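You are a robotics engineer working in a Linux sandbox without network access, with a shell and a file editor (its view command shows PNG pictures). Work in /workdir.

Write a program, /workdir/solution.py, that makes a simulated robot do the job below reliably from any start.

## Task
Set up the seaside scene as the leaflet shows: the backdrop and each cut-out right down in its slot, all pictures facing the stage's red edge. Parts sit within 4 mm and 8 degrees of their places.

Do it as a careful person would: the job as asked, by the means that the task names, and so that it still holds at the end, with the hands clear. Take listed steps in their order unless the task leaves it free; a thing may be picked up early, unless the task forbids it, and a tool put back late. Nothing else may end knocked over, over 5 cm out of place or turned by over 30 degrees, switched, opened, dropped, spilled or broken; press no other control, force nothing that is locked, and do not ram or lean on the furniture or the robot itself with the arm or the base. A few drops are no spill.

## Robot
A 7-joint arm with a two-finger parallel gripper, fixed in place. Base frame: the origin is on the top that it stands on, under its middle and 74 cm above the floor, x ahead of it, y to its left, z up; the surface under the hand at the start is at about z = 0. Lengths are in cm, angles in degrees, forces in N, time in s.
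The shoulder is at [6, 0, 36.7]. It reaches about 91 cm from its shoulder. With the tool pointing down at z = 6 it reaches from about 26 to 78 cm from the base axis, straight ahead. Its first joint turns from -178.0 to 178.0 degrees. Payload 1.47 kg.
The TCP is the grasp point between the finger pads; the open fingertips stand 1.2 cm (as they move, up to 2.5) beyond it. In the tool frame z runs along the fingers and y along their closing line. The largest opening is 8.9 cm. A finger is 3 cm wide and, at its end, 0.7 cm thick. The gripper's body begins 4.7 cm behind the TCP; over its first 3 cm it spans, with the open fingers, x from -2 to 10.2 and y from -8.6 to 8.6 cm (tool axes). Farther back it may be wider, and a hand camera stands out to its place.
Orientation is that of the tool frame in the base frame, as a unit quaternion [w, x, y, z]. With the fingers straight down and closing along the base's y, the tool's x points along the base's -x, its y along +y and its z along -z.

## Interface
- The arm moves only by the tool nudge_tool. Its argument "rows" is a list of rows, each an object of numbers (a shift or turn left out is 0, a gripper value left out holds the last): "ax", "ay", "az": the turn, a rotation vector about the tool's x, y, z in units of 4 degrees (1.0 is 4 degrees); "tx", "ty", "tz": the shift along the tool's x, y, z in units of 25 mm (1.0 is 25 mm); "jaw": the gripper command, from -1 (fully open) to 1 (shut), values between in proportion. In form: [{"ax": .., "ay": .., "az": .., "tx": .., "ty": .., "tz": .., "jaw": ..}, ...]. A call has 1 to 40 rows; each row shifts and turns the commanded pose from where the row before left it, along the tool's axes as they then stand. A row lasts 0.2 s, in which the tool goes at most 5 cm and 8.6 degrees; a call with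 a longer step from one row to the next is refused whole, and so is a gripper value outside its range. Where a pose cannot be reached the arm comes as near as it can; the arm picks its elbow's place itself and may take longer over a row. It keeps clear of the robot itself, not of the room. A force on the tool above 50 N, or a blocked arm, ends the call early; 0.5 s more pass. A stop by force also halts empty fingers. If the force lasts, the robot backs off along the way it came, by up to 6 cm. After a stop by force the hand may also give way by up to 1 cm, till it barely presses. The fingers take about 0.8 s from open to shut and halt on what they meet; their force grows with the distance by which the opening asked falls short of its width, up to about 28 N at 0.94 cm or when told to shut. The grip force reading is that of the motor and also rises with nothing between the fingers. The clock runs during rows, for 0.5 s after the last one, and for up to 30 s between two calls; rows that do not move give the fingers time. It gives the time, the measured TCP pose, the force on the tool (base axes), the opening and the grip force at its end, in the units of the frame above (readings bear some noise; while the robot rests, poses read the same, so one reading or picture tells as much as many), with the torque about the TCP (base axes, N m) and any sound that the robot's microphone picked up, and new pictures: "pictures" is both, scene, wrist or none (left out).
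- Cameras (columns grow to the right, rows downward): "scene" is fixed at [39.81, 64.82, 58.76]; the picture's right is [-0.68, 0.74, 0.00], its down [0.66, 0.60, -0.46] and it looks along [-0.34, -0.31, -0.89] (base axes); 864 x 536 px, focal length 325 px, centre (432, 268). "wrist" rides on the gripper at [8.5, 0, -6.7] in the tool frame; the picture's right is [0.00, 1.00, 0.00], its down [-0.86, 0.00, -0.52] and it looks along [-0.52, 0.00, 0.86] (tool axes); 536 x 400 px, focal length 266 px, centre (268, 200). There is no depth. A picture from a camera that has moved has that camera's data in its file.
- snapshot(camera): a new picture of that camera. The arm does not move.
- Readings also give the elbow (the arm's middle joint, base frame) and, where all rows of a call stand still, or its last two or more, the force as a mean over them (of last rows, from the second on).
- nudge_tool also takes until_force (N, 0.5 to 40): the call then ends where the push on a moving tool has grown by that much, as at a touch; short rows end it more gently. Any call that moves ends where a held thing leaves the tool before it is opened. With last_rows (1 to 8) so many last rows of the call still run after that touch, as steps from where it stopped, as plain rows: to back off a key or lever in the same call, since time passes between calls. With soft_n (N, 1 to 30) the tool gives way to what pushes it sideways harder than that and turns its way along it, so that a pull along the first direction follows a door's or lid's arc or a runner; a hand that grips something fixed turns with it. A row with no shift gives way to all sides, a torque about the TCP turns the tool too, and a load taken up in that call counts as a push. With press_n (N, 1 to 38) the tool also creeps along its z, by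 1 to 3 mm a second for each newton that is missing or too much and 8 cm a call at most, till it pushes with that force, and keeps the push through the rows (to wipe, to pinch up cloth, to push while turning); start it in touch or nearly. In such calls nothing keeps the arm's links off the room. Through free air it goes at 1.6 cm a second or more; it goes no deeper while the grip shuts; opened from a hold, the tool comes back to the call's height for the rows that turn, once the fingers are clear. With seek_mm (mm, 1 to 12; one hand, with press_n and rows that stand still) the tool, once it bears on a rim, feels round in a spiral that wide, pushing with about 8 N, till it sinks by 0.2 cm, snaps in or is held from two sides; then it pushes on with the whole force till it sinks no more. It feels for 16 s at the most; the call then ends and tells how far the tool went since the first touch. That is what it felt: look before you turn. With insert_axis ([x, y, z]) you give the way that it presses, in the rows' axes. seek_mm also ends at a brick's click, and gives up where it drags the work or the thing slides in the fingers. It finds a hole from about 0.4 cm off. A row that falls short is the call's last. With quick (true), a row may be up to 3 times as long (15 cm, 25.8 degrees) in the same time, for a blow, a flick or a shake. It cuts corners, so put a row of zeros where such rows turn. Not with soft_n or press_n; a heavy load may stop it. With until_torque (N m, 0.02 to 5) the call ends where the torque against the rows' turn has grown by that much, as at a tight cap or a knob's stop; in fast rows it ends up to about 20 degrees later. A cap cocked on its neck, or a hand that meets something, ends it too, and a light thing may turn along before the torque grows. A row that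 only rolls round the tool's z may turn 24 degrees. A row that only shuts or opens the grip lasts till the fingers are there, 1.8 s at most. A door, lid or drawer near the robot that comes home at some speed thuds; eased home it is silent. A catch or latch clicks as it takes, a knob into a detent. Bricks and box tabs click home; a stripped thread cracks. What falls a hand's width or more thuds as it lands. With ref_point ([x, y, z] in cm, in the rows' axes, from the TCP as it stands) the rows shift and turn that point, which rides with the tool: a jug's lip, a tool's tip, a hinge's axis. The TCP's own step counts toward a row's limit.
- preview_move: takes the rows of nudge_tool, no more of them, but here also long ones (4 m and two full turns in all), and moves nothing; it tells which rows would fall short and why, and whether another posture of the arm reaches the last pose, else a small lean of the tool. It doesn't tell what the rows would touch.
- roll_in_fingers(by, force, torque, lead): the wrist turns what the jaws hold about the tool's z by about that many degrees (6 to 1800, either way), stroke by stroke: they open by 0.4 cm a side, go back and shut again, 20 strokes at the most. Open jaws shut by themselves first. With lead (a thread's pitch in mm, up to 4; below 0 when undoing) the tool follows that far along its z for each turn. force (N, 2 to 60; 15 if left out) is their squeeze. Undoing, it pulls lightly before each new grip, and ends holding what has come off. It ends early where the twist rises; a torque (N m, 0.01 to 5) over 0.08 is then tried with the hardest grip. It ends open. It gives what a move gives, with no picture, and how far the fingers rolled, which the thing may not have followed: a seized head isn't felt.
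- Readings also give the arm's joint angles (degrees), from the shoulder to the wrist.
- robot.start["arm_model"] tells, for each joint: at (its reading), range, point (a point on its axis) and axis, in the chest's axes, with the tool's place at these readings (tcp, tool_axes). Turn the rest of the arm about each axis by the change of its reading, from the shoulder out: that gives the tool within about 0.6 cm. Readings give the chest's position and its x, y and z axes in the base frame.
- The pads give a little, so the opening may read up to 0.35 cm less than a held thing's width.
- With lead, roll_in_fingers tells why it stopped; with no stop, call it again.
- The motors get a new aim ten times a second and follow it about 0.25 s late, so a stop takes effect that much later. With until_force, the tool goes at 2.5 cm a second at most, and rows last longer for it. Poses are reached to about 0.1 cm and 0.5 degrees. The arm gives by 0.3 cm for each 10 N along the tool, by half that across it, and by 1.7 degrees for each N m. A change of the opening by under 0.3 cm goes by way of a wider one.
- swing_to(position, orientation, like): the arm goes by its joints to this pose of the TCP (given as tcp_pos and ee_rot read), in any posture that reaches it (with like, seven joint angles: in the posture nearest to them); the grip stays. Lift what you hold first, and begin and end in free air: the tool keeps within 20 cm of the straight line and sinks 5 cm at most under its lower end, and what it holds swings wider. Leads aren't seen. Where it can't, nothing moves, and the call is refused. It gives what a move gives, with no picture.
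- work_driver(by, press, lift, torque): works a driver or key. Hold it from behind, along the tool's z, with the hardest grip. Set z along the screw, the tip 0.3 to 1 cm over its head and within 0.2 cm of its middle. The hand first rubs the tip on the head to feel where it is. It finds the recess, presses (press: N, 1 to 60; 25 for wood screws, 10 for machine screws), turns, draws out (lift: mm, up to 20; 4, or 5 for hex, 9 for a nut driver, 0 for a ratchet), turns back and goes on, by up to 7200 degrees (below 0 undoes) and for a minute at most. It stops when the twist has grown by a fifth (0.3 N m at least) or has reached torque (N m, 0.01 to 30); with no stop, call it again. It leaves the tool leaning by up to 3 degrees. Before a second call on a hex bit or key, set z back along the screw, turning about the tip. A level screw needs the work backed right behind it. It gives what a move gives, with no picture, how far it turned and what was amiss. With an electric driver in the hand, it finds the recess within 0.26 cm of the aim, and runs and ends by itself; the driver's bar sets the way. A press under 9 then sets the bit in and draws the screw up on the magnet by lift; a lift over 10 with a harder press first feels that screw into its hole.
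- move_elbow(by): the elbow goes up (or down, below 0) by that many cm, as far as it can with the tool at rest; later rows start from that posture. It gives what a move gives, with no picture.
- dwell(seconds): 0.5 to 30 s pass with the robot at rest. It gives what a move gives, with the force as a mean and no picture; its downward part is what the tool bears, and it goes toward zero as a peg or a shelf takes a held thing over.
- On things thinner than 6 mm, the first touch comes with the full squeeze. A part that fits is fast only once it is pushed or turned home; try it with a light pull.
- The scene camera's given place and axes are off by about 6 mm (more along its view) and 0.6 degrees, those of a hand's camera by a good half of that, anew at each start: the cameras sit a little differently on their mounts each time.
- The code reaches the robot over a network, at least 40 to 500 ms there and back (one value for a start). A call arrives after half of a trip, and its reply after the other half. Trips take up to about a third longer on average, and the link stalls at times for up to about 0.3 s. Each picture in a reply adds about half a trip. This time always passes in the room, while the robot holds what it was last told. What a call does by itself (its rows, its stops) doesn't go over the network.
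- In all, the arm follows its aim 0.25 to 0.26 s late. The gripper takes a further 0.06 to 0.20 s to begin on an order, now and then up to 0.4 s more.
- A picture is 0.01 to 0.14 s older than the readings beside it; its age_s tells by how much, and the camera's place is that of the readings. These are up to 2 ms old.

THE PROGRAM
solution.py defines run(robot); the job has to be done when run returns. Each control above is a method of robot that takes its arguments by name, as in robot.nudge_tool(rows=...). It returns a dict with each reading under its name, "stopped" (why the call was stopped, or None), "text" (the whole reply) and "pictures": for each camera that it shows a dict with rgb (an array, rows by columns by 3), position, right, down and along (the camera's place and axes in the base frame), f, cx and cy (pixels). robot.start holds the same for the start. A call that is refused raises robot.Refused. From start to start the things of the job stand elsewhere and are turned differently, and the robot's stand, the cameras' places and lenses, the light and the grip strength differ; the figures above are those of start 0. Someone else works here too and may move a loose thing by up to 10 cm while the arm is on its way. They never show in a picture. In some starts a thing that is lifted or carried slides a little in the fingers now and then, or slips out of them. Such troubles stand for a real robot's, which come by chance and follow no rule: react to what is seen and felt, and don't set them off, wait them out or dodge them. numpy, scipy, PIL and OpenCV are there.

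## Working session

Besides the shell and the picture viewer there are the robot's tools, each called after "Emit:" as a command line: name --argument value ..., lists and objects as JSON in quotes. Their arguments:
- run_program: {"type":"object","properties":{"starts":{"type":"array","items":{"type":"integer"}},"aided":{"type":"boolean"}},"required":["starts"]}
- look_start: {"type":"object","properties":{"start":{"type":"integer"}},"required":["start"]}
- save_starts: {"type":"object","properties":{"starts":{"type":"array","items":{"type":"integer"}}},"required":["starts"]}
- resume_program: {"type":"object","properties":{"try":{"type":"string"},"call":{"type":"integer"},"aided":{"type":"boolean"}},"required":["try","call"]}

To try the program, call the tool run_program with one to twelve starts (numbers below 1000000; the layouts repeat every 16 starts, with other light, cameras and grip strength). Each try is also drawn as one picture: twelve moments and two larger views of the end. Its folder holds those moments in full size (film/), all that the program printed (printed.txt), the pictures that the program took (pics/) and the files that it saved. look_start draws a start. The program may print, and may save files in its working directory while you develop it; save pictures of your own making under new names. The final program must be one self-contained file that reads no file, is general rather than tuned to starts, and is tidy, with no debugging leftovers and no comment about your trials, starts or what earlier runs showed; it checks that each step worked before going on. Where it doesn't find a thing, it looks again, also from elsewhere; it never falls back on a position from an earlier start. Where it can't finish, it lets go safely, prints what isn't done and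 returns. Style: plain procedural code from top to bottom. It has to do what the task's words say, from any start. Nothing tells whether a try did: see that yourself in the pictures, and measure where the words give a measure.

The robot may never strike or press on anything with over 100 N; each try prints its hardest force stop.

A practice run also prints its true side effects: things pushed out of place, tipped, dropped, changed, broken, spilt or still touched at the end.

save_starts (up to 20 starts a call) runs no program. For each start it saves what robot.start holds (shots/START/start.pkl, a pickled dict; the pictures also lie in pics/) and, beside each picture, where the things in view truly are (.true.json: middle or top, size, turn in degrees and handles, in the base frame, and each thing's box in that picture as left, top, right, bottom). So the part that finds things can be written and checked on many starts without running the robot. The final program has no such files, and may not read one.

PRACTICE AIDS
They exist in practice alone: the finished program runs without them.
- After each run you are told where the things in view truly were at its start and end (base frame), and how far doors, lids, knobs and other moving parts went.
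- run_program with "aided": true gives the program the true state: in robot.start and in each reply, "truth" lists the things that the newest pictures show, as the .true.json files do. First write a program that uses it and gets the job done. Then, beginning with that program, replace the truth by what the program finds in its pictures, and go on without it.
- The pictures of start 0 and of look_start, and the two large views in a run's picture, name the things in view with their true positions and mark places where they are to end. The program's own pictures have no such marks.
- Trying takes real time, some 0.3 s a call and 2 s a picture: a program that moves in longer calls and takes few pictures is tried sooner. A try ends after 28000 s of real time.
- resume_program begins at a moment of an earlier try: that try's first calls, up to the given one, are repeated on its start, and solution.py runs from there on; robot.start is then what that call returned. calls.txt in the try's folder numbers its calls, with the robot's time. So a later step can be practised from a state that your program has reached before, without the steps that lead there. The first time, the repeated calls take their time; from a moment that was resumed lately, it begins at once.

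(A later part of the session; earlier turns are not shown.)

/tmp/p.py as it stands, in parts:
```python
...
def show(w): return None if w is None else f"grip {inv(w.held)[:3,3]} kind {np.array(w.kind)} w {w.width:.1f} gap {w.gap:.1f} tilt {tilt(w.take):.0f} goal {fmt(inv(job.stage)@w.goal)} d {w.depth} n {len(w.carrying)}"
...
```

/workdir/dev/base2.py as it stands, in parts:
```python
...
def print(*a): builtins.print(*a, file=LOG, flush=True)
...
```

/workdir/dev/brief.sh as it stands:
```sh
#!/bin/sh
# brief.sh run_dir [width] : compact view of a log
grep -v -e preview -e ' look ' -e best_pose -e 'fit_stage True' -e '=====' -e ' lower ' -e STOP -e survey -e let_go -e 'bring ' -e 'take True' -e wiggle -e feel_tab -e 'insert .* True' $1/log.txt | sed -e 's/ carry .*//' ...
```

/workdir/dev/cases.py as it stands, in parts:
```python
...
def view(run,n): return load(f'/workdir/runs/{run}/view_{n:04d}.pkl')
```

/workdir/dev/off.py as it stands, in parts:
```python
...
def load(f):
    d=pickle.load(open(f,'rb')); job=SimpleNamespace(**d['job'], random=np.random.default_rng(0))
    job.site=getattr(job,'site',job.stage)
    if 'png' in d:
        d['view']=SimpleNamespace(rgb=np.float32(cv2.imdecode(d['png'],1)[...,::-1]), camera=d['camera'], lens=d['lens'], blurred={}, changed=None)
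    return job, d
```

```bash
cd /workdir; ls runs/022_start35 | grep -v '^view_\|^plan_'; cat runs/022_start35/printed.txt | tail -5; dev/brief.sh runs/022_start35 150 | grep -v 'plan \|locate' | head -70; grep -c preview runs/022_start35/log.txt; grep -c preview runs/022_start35/calls.txt
```

```text
calls.txt
film
film.png
log.txt
moves.txt
pics
printed.txt
solution.py
The scene is set up.
[58 t69 16s] push_in depth 1.36 of 1.4 gap 0.6
[70 t83 8s] is_seated backdrop True 
RESULT backdrop True
[99 t120 7s] push_in depth 0.66 of 0.65 gap 0.62
[114 t134 9s] is_seated pine tree True 
RESULT pine tree True
[139 t167 5s] push_in depth 0.64 of 0.65 gap 0.61
[153 t181 9s] is_seated balloon True 
RESULT balloon True
[197 t235 10s] push_in depth 0.66 of 0.65 gap 0.6
[210 t255 14s] is_seated lighthouse True 
RESULT lighthouse True
[275 t294 9s] push_in depth 0.65 of 0.65 gap 0.61
[291 t308 11s] is_seated beach hut True 
RESULT beach hut True
[331 t347 8s] push_in depth 1.42 of 1.4 gap 0.59
[343 t362 9s] is_seated sailing boat True 
RESULT sailing boat True
[450 t444 106s] search sandcastle True around [19.6 -0.96 2.76] 
[500 t464 8s] take False gap 1.58 
[609 t572 106s] search sandcastle True around [20.31 -1.48 8.01] 
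[655 t612 10s] push_in depth 0.88 of 0.85 gap 0.6
[669 t626 9s] is_seated sandcastle True 
RESULT sandcastle True
[701 t670 23s] push_in depth 1.23 of 1.4 gap 0.61
[716 t685 11s] is_seated parasol True 
RESULT parasol True
[757 t723 9s] push_in depth 1.37 of 1.4 gap 0.59
[769 t736 8s] is_seated camper van True 
RESULT camper van True
280
357
```

```bash
cd /workdir; sed -n '/===== sandcastle/,/RESULT sandcastle/p' runs/022_start35/log.txt | grep -v preview | sed -e 's/  */ /g' | cut -c1-200; sed -n '/===== sandcastle/,/RESULT sandcastle/p' runs/022_start35/log.txt | grep preview | cut -c1-140 | sed -e 's/[0-9.]\+//g' | sort | uniq -c | sort -rn | head -5
```

```text
===== sandcastle
[347 t362 3s] look [19.6 -0.96 5.01] b-0 e40 d24 NONE
[350 t362 3s] look [19.6 -0.96 5.01] b-0 e40 d32 NONE
[354 t362 3s] look [19.6 -0.96 5.01] b30 e58 d24 NONE
[360 t377 13s] look [19.6 -0.96 5.01] b30 e58 d32 tcp [ 14.33 -10.4 26.39]
[364 t377 4s] look [19.6 -0.96 5.01] b-30 e58 d24 NONE
[368 t377 4s] look [19.6 -0.96 5.01] b-30 e58 d32 NONE
[372 t377 5s] look [19.6 -0.96 5.01] b-40 e35 d24 NONE
[375 t377 3s] look [19.6 -0.96 5.01] b-40 e35 d32 NONE
[380 t382 4s] look [19.6 -0.96 5.01] b40 e35 d24 tcp [ 14.26 -13.18 14.31]
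[380 t382 0s] best_pose sandcastle [19.61 -0.87 2.76] r[ 0. 0. -0.1] 0.169
[380 t382 0s] best_pose sandcastle [19.53 -0.87 2.79] r[-0.2 1.4 -0.7] 0.172
[380 t382 42s] locate sandcastle False [19.6 -0.96 4.31] [ -4.43 -29.09 -0.6 ] r[ 0. -0. -0.] 
[384 t382 3s] look [19.6 -0.96 3.36] b-0 e52 d27.15 NONE
[388 t382 1s] look [19.6 -0.96 3.36] b-0 e52 d35.15 NONE
[392 t382 3s] look [19.6 -0.96 3.36] b-90 e72 d27.15 NONE
[400 t397 15s] look [19.6 -0.96 3.36] b-90 e72 d35.15 tcp [24.78 3.86 29.11]
[406 t410 11s] look [19.6 -0.96 3.36] b90 e68 d27.15 tcp [ 25.35 -10.46 19.13]
[410 t410 5s] look [19.6 -0.96 3.36] b-45 e55 d27.15 NONE
[414 t410 6s] look [19.6 -0.96 3.36] b-45 e55 d35.15 NONE
[417 t414 3s] look [19.6 -0.96 3.36] b45 e55 d27.15 tcp [17.7 -9.73 19.99]
[417 t414 10s] best_pose sandcastle [19.98 -0.39 1.94] r[1.6 0.9 1.3] 0.291
[421 t414 10s] look [20.02 -0.45 4.19] b1 e40 d24 NONE
[425 t414 2s] look [20.02 -0.45 4.19] b1 e40 d32 NONE
[429 t414 2s] look [20.02 -0.45 4.19] b31 e58 d24 NONE
[432 t429 3s] look [20.02 -0.45 4.19] b31 e58 d32 tcp [15.39 -7.15 26.31]
[436 t429 6s] look [20.02 -0.45 4.19] b-29 e58 d24 NONE
[440 t429 4s] look [20.02 -0.45 4.19] b-29 e58 d32 NONE
[444 t429 5s] look [20.02 -0.45 4.19] b-39 e35 d24 NONE
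[450 t444 13s] look [20.02 -0.45 4.19] b-39 e35 d32 tcp [ 9.81 11.28 21.89]
[450 t444 0s] best_pose sandcastle [19.99 -0.47 1.94] r[1.6 0.9 1.3] 0.193
[450 t444 0s] best_pose sandcastle [19.77 -0.7 2.32] r[ 0.1 1.4 -0.1] 0.213
[450 t444 46s] locate sandcastle True [19.8 -0.7 3.87] [ -4.27 -28.82 -1.05] r[ 0.1 1.4 -0.1] 
[450 t444 106s] search sandcastle True around [19.6 -0.96 2.76] 
[453 t450 0s] fit_stage True [24.03 28.07 3.36] r[ 0. -0. -0.1] 
[453 t450 6s] survey True
[495 t450 41s] plan sandcastle 5742 opts 1 goals grip [-0. -0.2 3.74] kind [ 12 -90 4] w 0.6 tilt 13 depth 1.1 goal [-7. 3.5 0. ] r[-0. 0. 0.] carry [[20.2, -0.9, 17.0], [22.0, -0.9, 17.0], [22.0, 31.
[500 t464 2s] move STOP [20.45 -1.68 9.49] want [19.99 -1.07 6.83] F [0.0, -0.2, 0.3] gap 1.58 stopped in row 6: the force on the tool changed by as much as was aske
[500 t464 8s] take False gap 1.58 
[506 t471 9s] let_go 0.6
[506 t471 58s] bring sandcastle [20.31 -1.48 8.01]
[510 t471 2s] look [19.82 -0.7 4.57] b-0 e40 d24 NONE
[511 t471 3s] look [19.82 -0.7 4.57] b-0 e40 d32 NONE
[519 t483 2s] move STOP [19.94 -7.67 19.03] want [18.13 -7.66 18.97] F [-0.3, -0.6, 0.1] gap 1.57 
[520 t483 14s] look [19.82 -0.7 4.57] b30 e58 d24 NONE
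[524 t483 2s] look [19.82 -0.7 4.57] b30 e58 d32 NONE
[528 t483 4s] look [19.82 -0.7 4.57] b-30 e58 d24 NONE
[532 t483 6s] look [19.82 -0.7 4.57] b-30 e58 d32 NONE
[536 t483 4s] look [19.82 -0.7 4.57] b-40 e35 d24 NONE
[539 t483 3s] look [19.82 -0.7 4.57] b-40 e35 d32 NONE
[542 t488 3s] look [19.82 -0.7 4.57] b40 e35 d24 tcp [ 15.17 -10.94 16.11]
[549 t501 14s] look [19.82 -0.7 4.57] b-55 e45 d24 tcp [18.33 6.28 18.95]
[549 t501 0s] best_pose sandcastle [20.2 -1.47 2.3 ] r[ 0.1 1.4 -0.1] 0.128
[549 t501 0s] best_pose sandcastle [19.79 -1.14 2.56] r[-0. 5.8 -0.1] 0.155
[549 t501 55s] locate sandcastle False [19.8 -0.7 3.87] [ -4.24 -28.77 -1.05] r[ 0.1 1.4 -0. ] 
[552 t506 0s] fit_stage True [24.07 28.09 3.36] r[ 0. 0. -0.1] 
[552 t506 5s] survey True
[556 t506 4s] look [20.03 -0.91 2.36] b-0 e52 d26 NONE
[560 t506 5s] look [20.03 -0.91 2.36] b-0 e52 d34 NONE
[563 t510 4s] look [20.03 -0.91 2.36] b-90 e72 d26 tcp [26.11 4. 18.55]
[569 t523 11s] look [20.03 -0.91 2.36] b90 e68 d26 tcp [26.29 -6.88 18.14]
[573 t534 11s] look [20.03 -0.91 2.36] b-45 e55 d26 tcp [18.38 4.54 19.43]
[573 t534 8s] best_pose sandcastle [20.11 -1.42 2.13] r[-1.9 3.6 -0.8] 0.182
[577 t534 9s] look [20.26 -1.35 4.37] b-1 e40 d24 NONE
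[581 t534 3s] look [20.26 -1.35 4.37] b-1 e40 d32 NONE
[585 t534 3s] look [20.26 -1.35 4.37] b29 e58 d24 NONE
[591 t557 13s] look [20.26 -1.35 4.37] b29 e58 d32 tcp [15.21 -7.43 26.85]
[595 t557 6s] look [20.26 -1.35 4.37] b-31 e58 d24 NONE
[599 t557 4s] look [20.26 -1.35 4.37] b-31 e58 d32 NONE
[603 t557 5s] look [20.26 -1.35 4.37] b-41 e35 d24 NONE
[609 t572 12s] look [20.26 -1.35 4.37] b-41 e35 d32 tcp [10.42 10.96 22.15]
[609 t572 0s] best_pose sandcastle [20.04 -0.79 2.11] r[-1.9 3.6 -0.8] 0.133
[609 t572 0s] best_pose sandcastle [19.6 -0.96 2.86] r[-1.7 5.2 -1.5] 0.252
[609 t572 57s] locate sandcastle True [19.74 -0.92 4.4 ] [ -4.42 -29.05 -0.51] r[-1.7 5.2 -1.4] 
[609 t572 106s] search sandcastle True around [20.31 -1.48 8.01] 
[612 t578 0s] fit_stage True [24.07 28.08 3.36] r[ 0. 0. -0.1] 
[612 t578 5s] survey True
[631 t578 19s] plan sandcastle 5742 opts 1 goals grip [ 0. -0. 3.3] kind [ 0 -90 4] w 0.6 tilt 9 depth 0.85 goal [-7. 3.5 0. ] r[0. 0. 0.] carry [[20.2, -0.9, 16.6], [22.0, -0.9, 16.6], [22.1, 31.6, 1
[643 t597 23s] take True gap 0.6 
[649 t606 0s] fit_stage True [24.15 28.05 3.36] r[ 0. -0. 0.1] 
[651 t608 2s] lower [17.21 31.67 5.18] r[ 0.1 0.1 -0.1] gap 0.6 F [0.0, 0.0, -0.2]
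[655 t612 3s] lower [17.11 31.57 3.88] r[-0.1 0.2 -0. ] gap 0.6 F [-0.9, -0.6, 0.0]
[655 t612 10s] push_in depth 0.88 of 0.85 gap 0.6
[655 t612 12s] insert sandcastle True
[661 t619 7s] let_go 0.6
[661 t619 78s] bring sandcastle [17.12 31.57 6.13]
[666 t623 5s] look [17.14 31.54 5.61] b0 e40 d24 tcp [ 9.31 28.67 19.37]
[669 t626 3s] look [17.14 31.54 5.61] b30 e58 d24 tcp [15.79 27.33 21.11]
[669 t626 0s] fit_stage True [24.14 28.09 3.36] r[ 0. -0. 0.1] 
[669 t626 0s] best_pose sandcastle [17.13 31.6 3.46] r[-0.2 -0.7 -1.1] 0.273
[669 t626 0s] best_pose sandcastle [17.14 31.62 3.36] r[-0. 0.2 0.1] 0.265
[669 t626 9s] is_seated sandcastle True 
RESULT sandcastle True
     13       preview would fall short: row , , ,  (row : joint ,  at its end ( is at the shoulder); short by  cm and  degrees; no cle
     13       preview would fall short: row , ,  (row : the arm would meet the robot's body; short by  cm and  degrees; no clear postu
      9       preview would fall short: row , , ,  (row : joint ,  at its end ( is at the shoulder); short by  cm and  degrees; n
      7       preview would fall short: row , , , ,  (row : joint ,  at its end ( is at the shoulder); short by  cm and  degrees; no 
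      6       preview would fall short: row  (row : the arm would meet the robot's body; short by  cm and  degrees; another posture of the a
```

```bash
cd /workdir; cat dev/off.py; cat dev/mont.py; ls runs/022_start35/view_03[4-9]* runs/022_start35/view_04*; cat dev/py
```

```text
import sys, pickle, glob, time
sys.path.insert(0,'/workdir/dev')
import final as F
from final import *
np.set_printoptions(precision=2, suppress=True, linewidth=200)
RACKS={'backdrop':(15,18),'lighthouse':(5.5,-29),'sailing boat':(5.5,-21.5),'sandcastle':(-4.5,-29),'beach hut':(-4.5,-21.5),'balloon':(3.5,21.5),'pine tree':(3.5,29),'camper van':(-5.5,21.5),'parasol':(-5.5,29)}
def fake(upto, stage=(24,43,3.3)):
    job=SimpleNamespace(random=np.random.default_rng(0), mount=np.eye(4), tint=np.ones(3,np.float32), calibrated=True, stage=pose(stage), site=pose(stage), where={}, racks={}, seated=set())
    job.aim=job.tool=pose((stage[0]-3,stage[1],24))@pointing_down(-60)
    done=True
    for n in LEAFLET:
        job.racks[n]=job.stage@pose((*RACKS[n],RACK))
        if n==upto: done=False
        job.where[n]=place_of(job,n) if done else job.racks[n]
        if done: job.seated.add(n)
    return job
def fmt(m): return f"{m[:3, 3]} r{np.round(turn_of(m), 1)}"
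def load(f):
    d=pickle.load(open(f,'rb')); job=SimpleNamespace(**d['job'], random=np.random.default_rng(0))
    job.site=getattr(job,'site',job.stage)
    if 'png' in d:
        d['view']=SimpleNamespace(rgb=np.float32(cv2.imdecode(d['png'],1)[...,::-1]), camera=d['camera'], lens=d['lens'], blurred={}, changed=None)
    return job, d
import sys
from PIL import Image
# usage: mont.py out cols scale rot files...
out, cols, sc, rot = sys.argv[1], int(sys.argv[2]), float(sys.argv[3]), int(sys.argv[4])
ims=[Image.open(f).convert('RGB').rotate(rot, expand=True) for f in sys.argv[5:]]
ims=[i.resize((int(i.width*sc),int(i.height*sc)),Image.BICUBIC) for i in ims]
w=max(i.width for i in ims); h=max(i.height for i in ims)
W=Image.new('RGB',(w*cols,h*((len(ims)+cols-1)//cols)))
for k,i in enumerate(ims): W.paste(i,(w*(k%cols),h*(k//cols)))
W.save(out)
runs/022_start35/view_0340.pkl
runs/022_start35/view_0343.pkl
runs/022_start35/view_0360.pkl
runs/022_start35/view_0380.pkl
runs/022_start35/view_0400.pkl
runs/022_start35/view_0406.pkl
runs/022_start35/view_0417.pkl
runs/022_start35/view_0432.pkl
runs/022_start35/view_0450.pkl
runs/022_start35/view_0453.pkl
#!/bin/sh
PYTHONPATH=$PYTHONPATH:/workdir/dev exec python3 "$@"
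```

```bash
cd /workdir; cat > dev/show.py <<'E'
# show.py out cols view.pkl... : montage of saved views
from off import *
out, cols = sys.argv[1], int(sys.argv[2])
ims=[]
for f in sys.argv[3:]:
    job,d=load(f); im=np.uint8(d['view'].rgb).copy()
    cv2.putText(im,f[-8:-4],(5,15),0,0.5,(255,0,0),1); ims.append(im)
while len(ims)%cols: ims.append(ims[0]*0)
cv2.imwrite(out,np.vstack([np.hstack(ims[i:i+cols]) for i in range(0,len(ims),cols)])[...,::-1])
E
R=runs/022_start35; dev/py dev/show.py /tmp/a.png 3 $R/view_0360.pkl $R/view_0380.pkl $R/view_0432.pkl $R/view_0450.pkl $R/view_0406.pkl $R/view_0417.pkl
```

```text
(no output)
```

View /tmp/a.png

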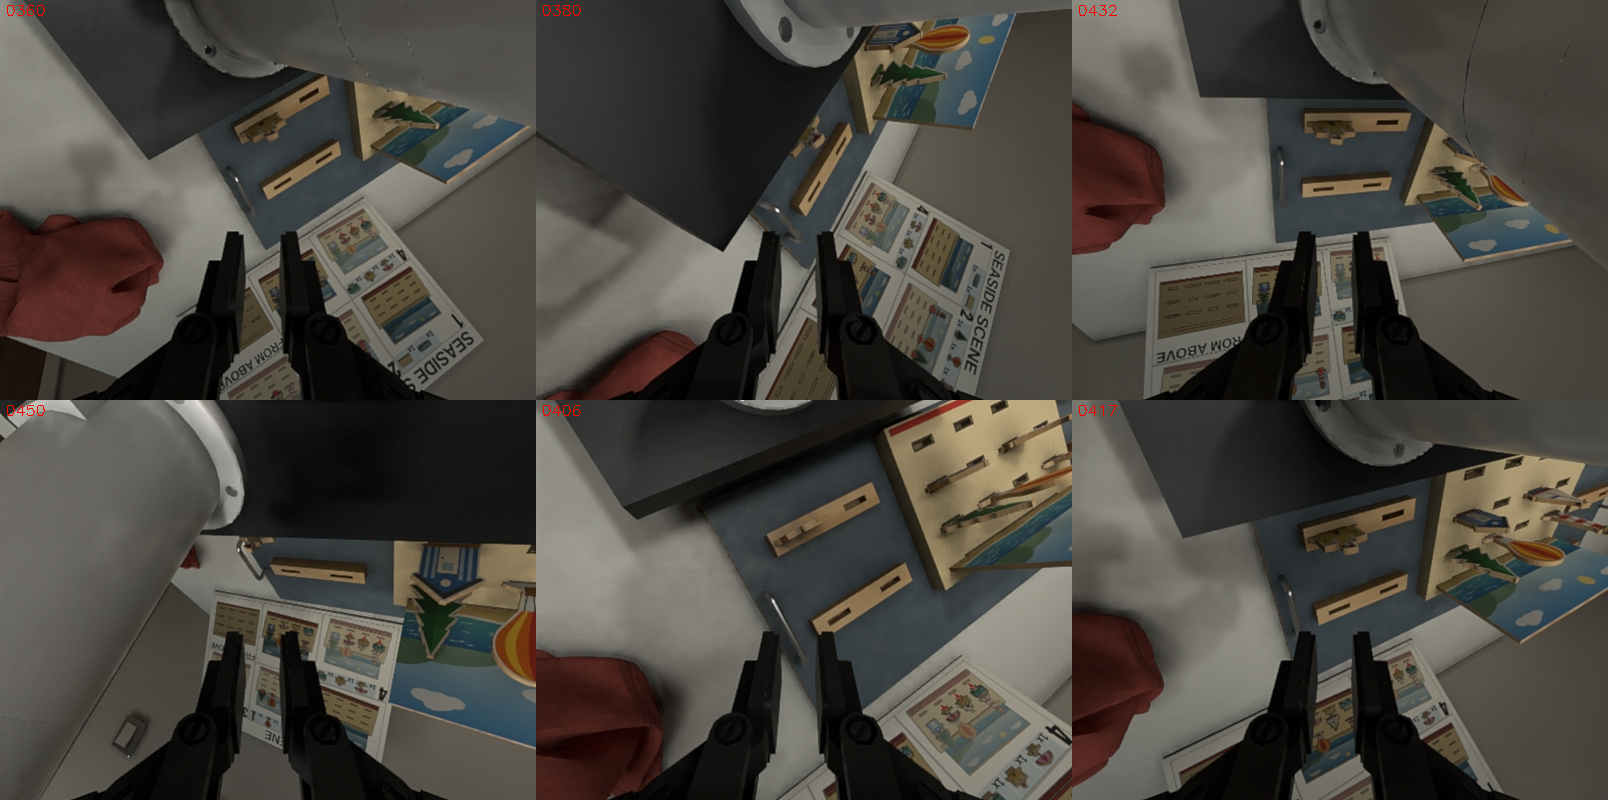

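```bash
cd /workdir; cat > /tmp/tri.py <<'E'
from off import *
R='runs/022_start35/view_%04d.pkl'
def tri(obs):
    A=np.zeros((3,3)); b=np.zeros(3)
    for n,(u,v) in obs:
        job,d=load(R%n); cam=d['camera']@job.mount; r=cam[:3,:3]@inv(d['lens'])@[u,v,1]; r/=norm(r)
        P=np.eye(3)-np.outer(r,r); A+=P; b+=P@cam[:3,3]
    return np.linalg.solve(A,b)
print(tri([(360,(150,159)),(380,(187,250)),(417,(109,138)),(432,(127,96))]))
for n in (360,380,432,450,406,417):
    job,d=load(R%n); print(n,d['camera'][:3,3])
E
dev/py /tmp/tri.py; python3 -c "
from PIL import Image
im=Image.open('/workdir/runs/022_start35/film.png'); print(im.size)"; ls runs/022_start35/film
```

```text
[ 13.79 -12.84  10.26]
360 [ 4.98 -9.7  32.34]
380 [  4.12 -13.46  18.82]
432 [ 5.72 -9.53 31.16]
450 [-0.25 15.95 22.6 ]
406 [ 19.82 -11.17  28.76]
417 [  8.23 -11.78  25.41]
(1280, 1000)
00_0s.png
01_32s.png
02_58s.png
03_92s.png
04_134s.png
05_168s.png
06_242s.png
07_299s.png
08_425s.png
09_587s.png
10_652s.png
11_738s.png
```

View /workdir/runs/022_start35/film.png

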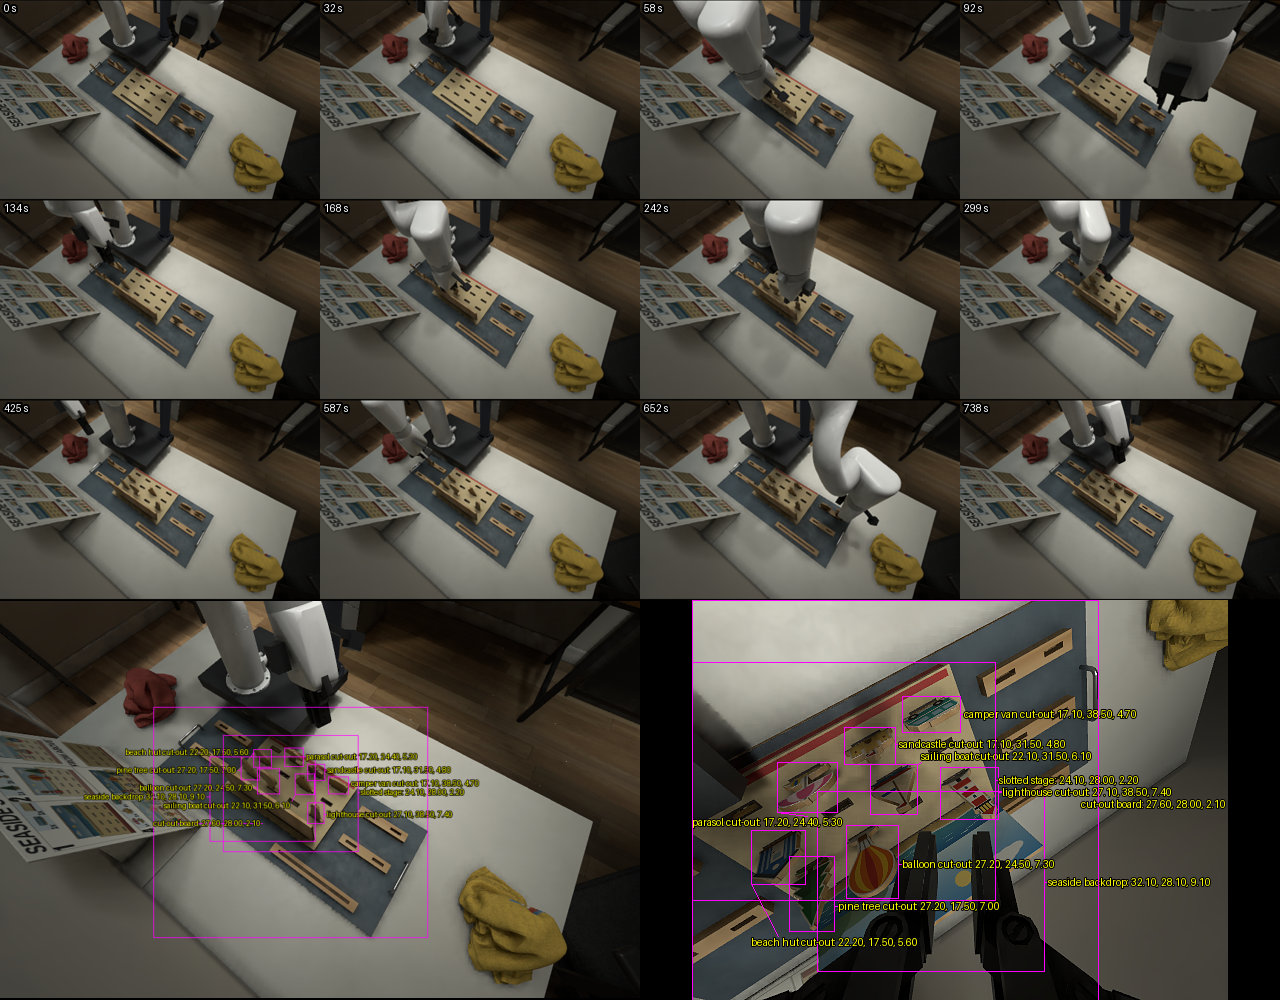

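```bash
cd /workdir; ls shots | tr '\n' ' '; cat > /tmp/pl.py <<'E'
from off import *
ims=[]
for s in (0,1,3,5,8,12):
    d=pickle.load(open(f'shots/{s}/start.pkl','rb')); p=d['pictures']['scene']; im=p['rgb'].copy()
    R=np.array([p['right'],p['down'],p['along']]); 
    def pr(P):
        q=R@(np.array(P)-p['position']); return (int(p['cx']+p['f']*q[0]/q[2]),int(p['cy']+p['f']*q[1]/q[2]))
    c=[(13.8,-13,10.2),(13.8,13,10.2),(-14,13,10.2),(-14,-13,10.2)]
    for a,b in zip(c,c[1:]+c[:1]): cv2.line(im,pr(a),pr(b),(255,0,0),1)
    u,v=pr((5,0,10)); u=max(u,130); v=max(v,100)
    ims.append(cv2.resize(im[v-100:v+100,u-130:u+130],None,fx=1.6,fy=1.6)); print(s,d['chest position'])
cv2.imwrite('/tmp/a.png',np.vstack([np.hstack(ims[:3]),np.hstack(ims[3:])])[...,::-1])
E
dev/py /tmp/pl.py
```

```text
0 1 10 11 12 13 14 15 2 3 4 5 6 7 8 9 0 [0.01, 0.01, 36.68]
1 [-0.01, -0.03, 36.69]
3 [0.01, 0.0, 36.69]
5 [-0.01, 0.0, 36.71]
8 [-0.0, 0.0, 36.71]
12 [-0.02, 0.0, 36.7]Traceback (most recent call last):
  File "/tmp/pl.py", line 12, in <module>
    cv2.imwrite('/tmp/a.png',np.vstack([np.hstack(ims[:3]),np.hstack(ims[3:])])[...,::-1])
                             ~~~~~~~~~^^^^^^^^^^^^^^^^^^^^^^^^^^^^^^^^^^^^^^^^^
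    return _nx.concatenate(arrs, 0, dtype=dtype, casting=casting)
           ~~~~~~~~~~~~~~~^^^^^^^^^^^^^^^^^^^^^^^^^^^^^^^^^^^^^^^
ValueError: all the input array dimensions except for the concatenation axis must match exactly, but along dimension 1, the array at index 0 has size 1248 and the array at index 1 has size 944
```

View /tmp/a.png

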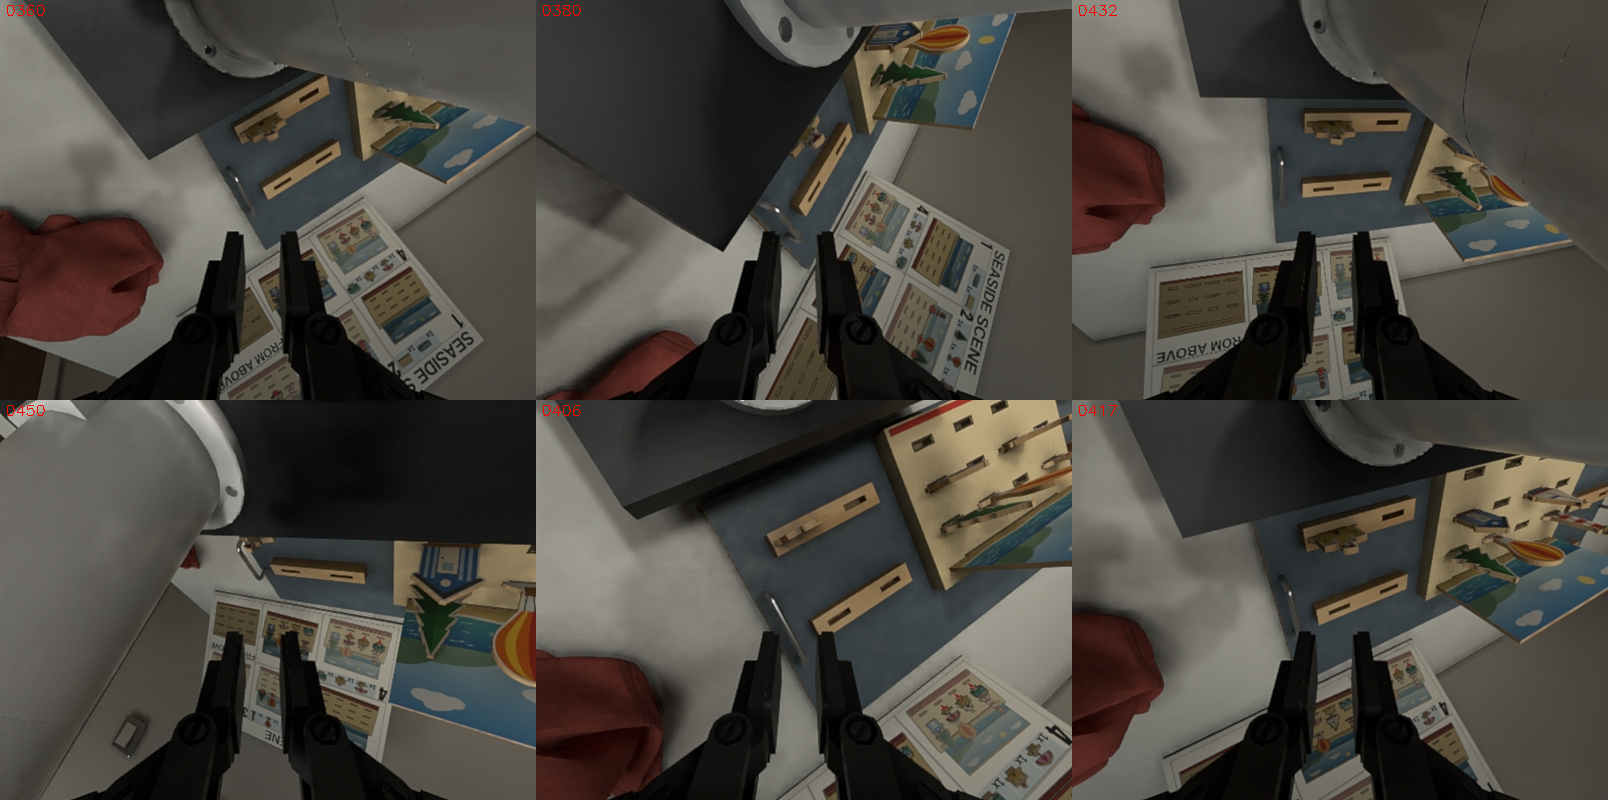

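```bash
cd /workdir; sed -i 's/u=max(u,130); v=max(v,100)/u=min(max(u,130),im.shape[1]-130); v=min(max(v,100),im.shape[0]-100)/' /tmp/pl.py; dev/py /tmp/pl.py >/dev/null && echo ok
```

```text
ok
```

View /tmp/a.png

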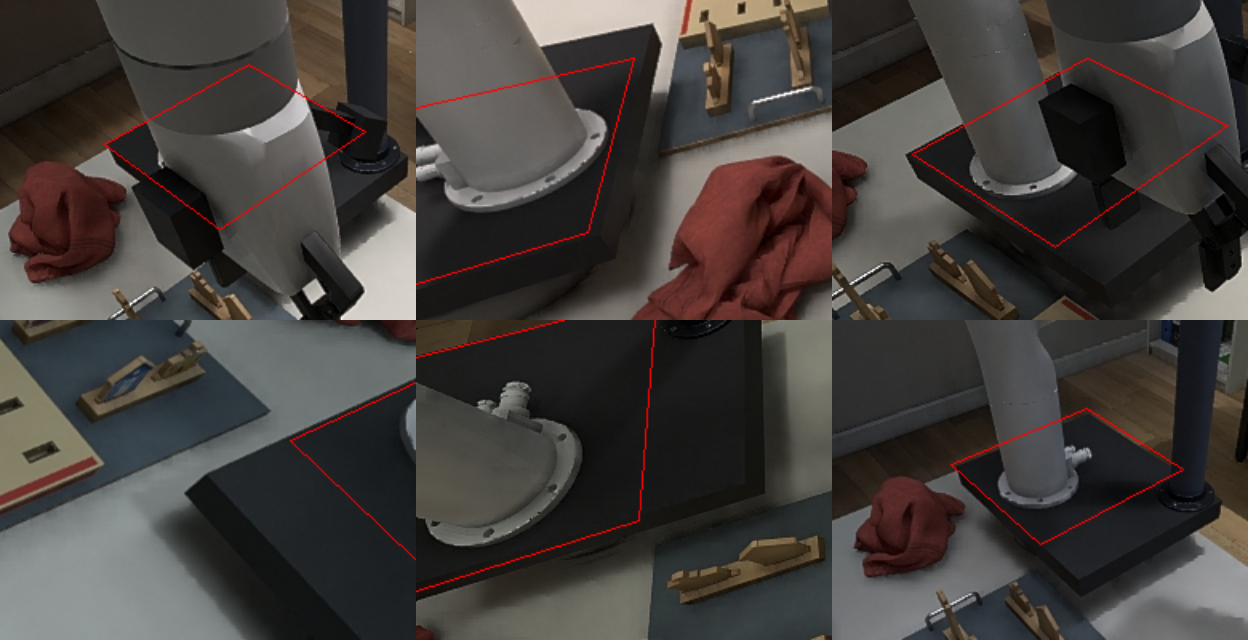

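```bash
cd /workdir; cat >> /tmp/pl.py <<'E'
for s,(a,b) in [(5,(203,473-320)),(12,(1082-832,578-320)),(8,(745-416,485-320))]:
    d=pickle.load(open(f'shots/{s}/start.pkl','rb')); p=d['pictures']['scene']; im=p['rgb']
    R=np.array([p['right'],p['down'],p['along']]); u,v=pr((5,0,10)); u=min(max(u,130),im.shape[1]-130); v=min(max(v,100),im.shape[0]-100)
    r=R.T@[(u-130+a/1.6-p['cx'])/p['f'],(v-100+b/1.6-p['cy'])/p['f'],1]; print(s,p['position']+r*(10-p['position'][2])/r[2])
E
dev/py /tmp/pl.py | tail -3; cat dev/cases.py
```

```text
5 [14.26 21.57 10.  ]
12 [13.26 22.1  10.  ]
8 [13.42 22.25 10.  ]
from off import *
import re
def cases(run):
    """(name, before view, after view, job at search, search views, truth, drop point)"""
    L=open(f'/workdir/runs/{run}/log.txt').read().split('\n'); out=[]
    ids=sorted(int(f[-8:-4]) for f in glob.glob(f'/workdir/runs/{run}/view_*.pkl'))
    last=lambda n: max(i for i in ids if i<=n)
    for i,l in enumerate(L):
        if l.startswith('====='): name=l[6:]; surveys=[]; drop=None
        if l.startswith('DROP'): drop=np.array(re.search(r'\[(.*)\]',l).group(1).split(),float)
        m=re.match(r'\[(\d+) .*?\] (\w+) ',l)
        if not m: continue
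        n=int(m.group(1))
        if m.group(2)=='look' and ' e88 d44 tcp' in l: surveys.append(last(n))
        if m.group(2)=='search' and len(surveys)>1: out.append(SimpleNamespace(run=run,name=name,before=surveys[0],after=surveys[-1],views=[i for i in ids if surveys[-1]<i<=n],drop=drop,end=n))
    return out
def view(run,n): return load(f'/workdir/runs/{run}/view_{n:04d}.pkl')
```

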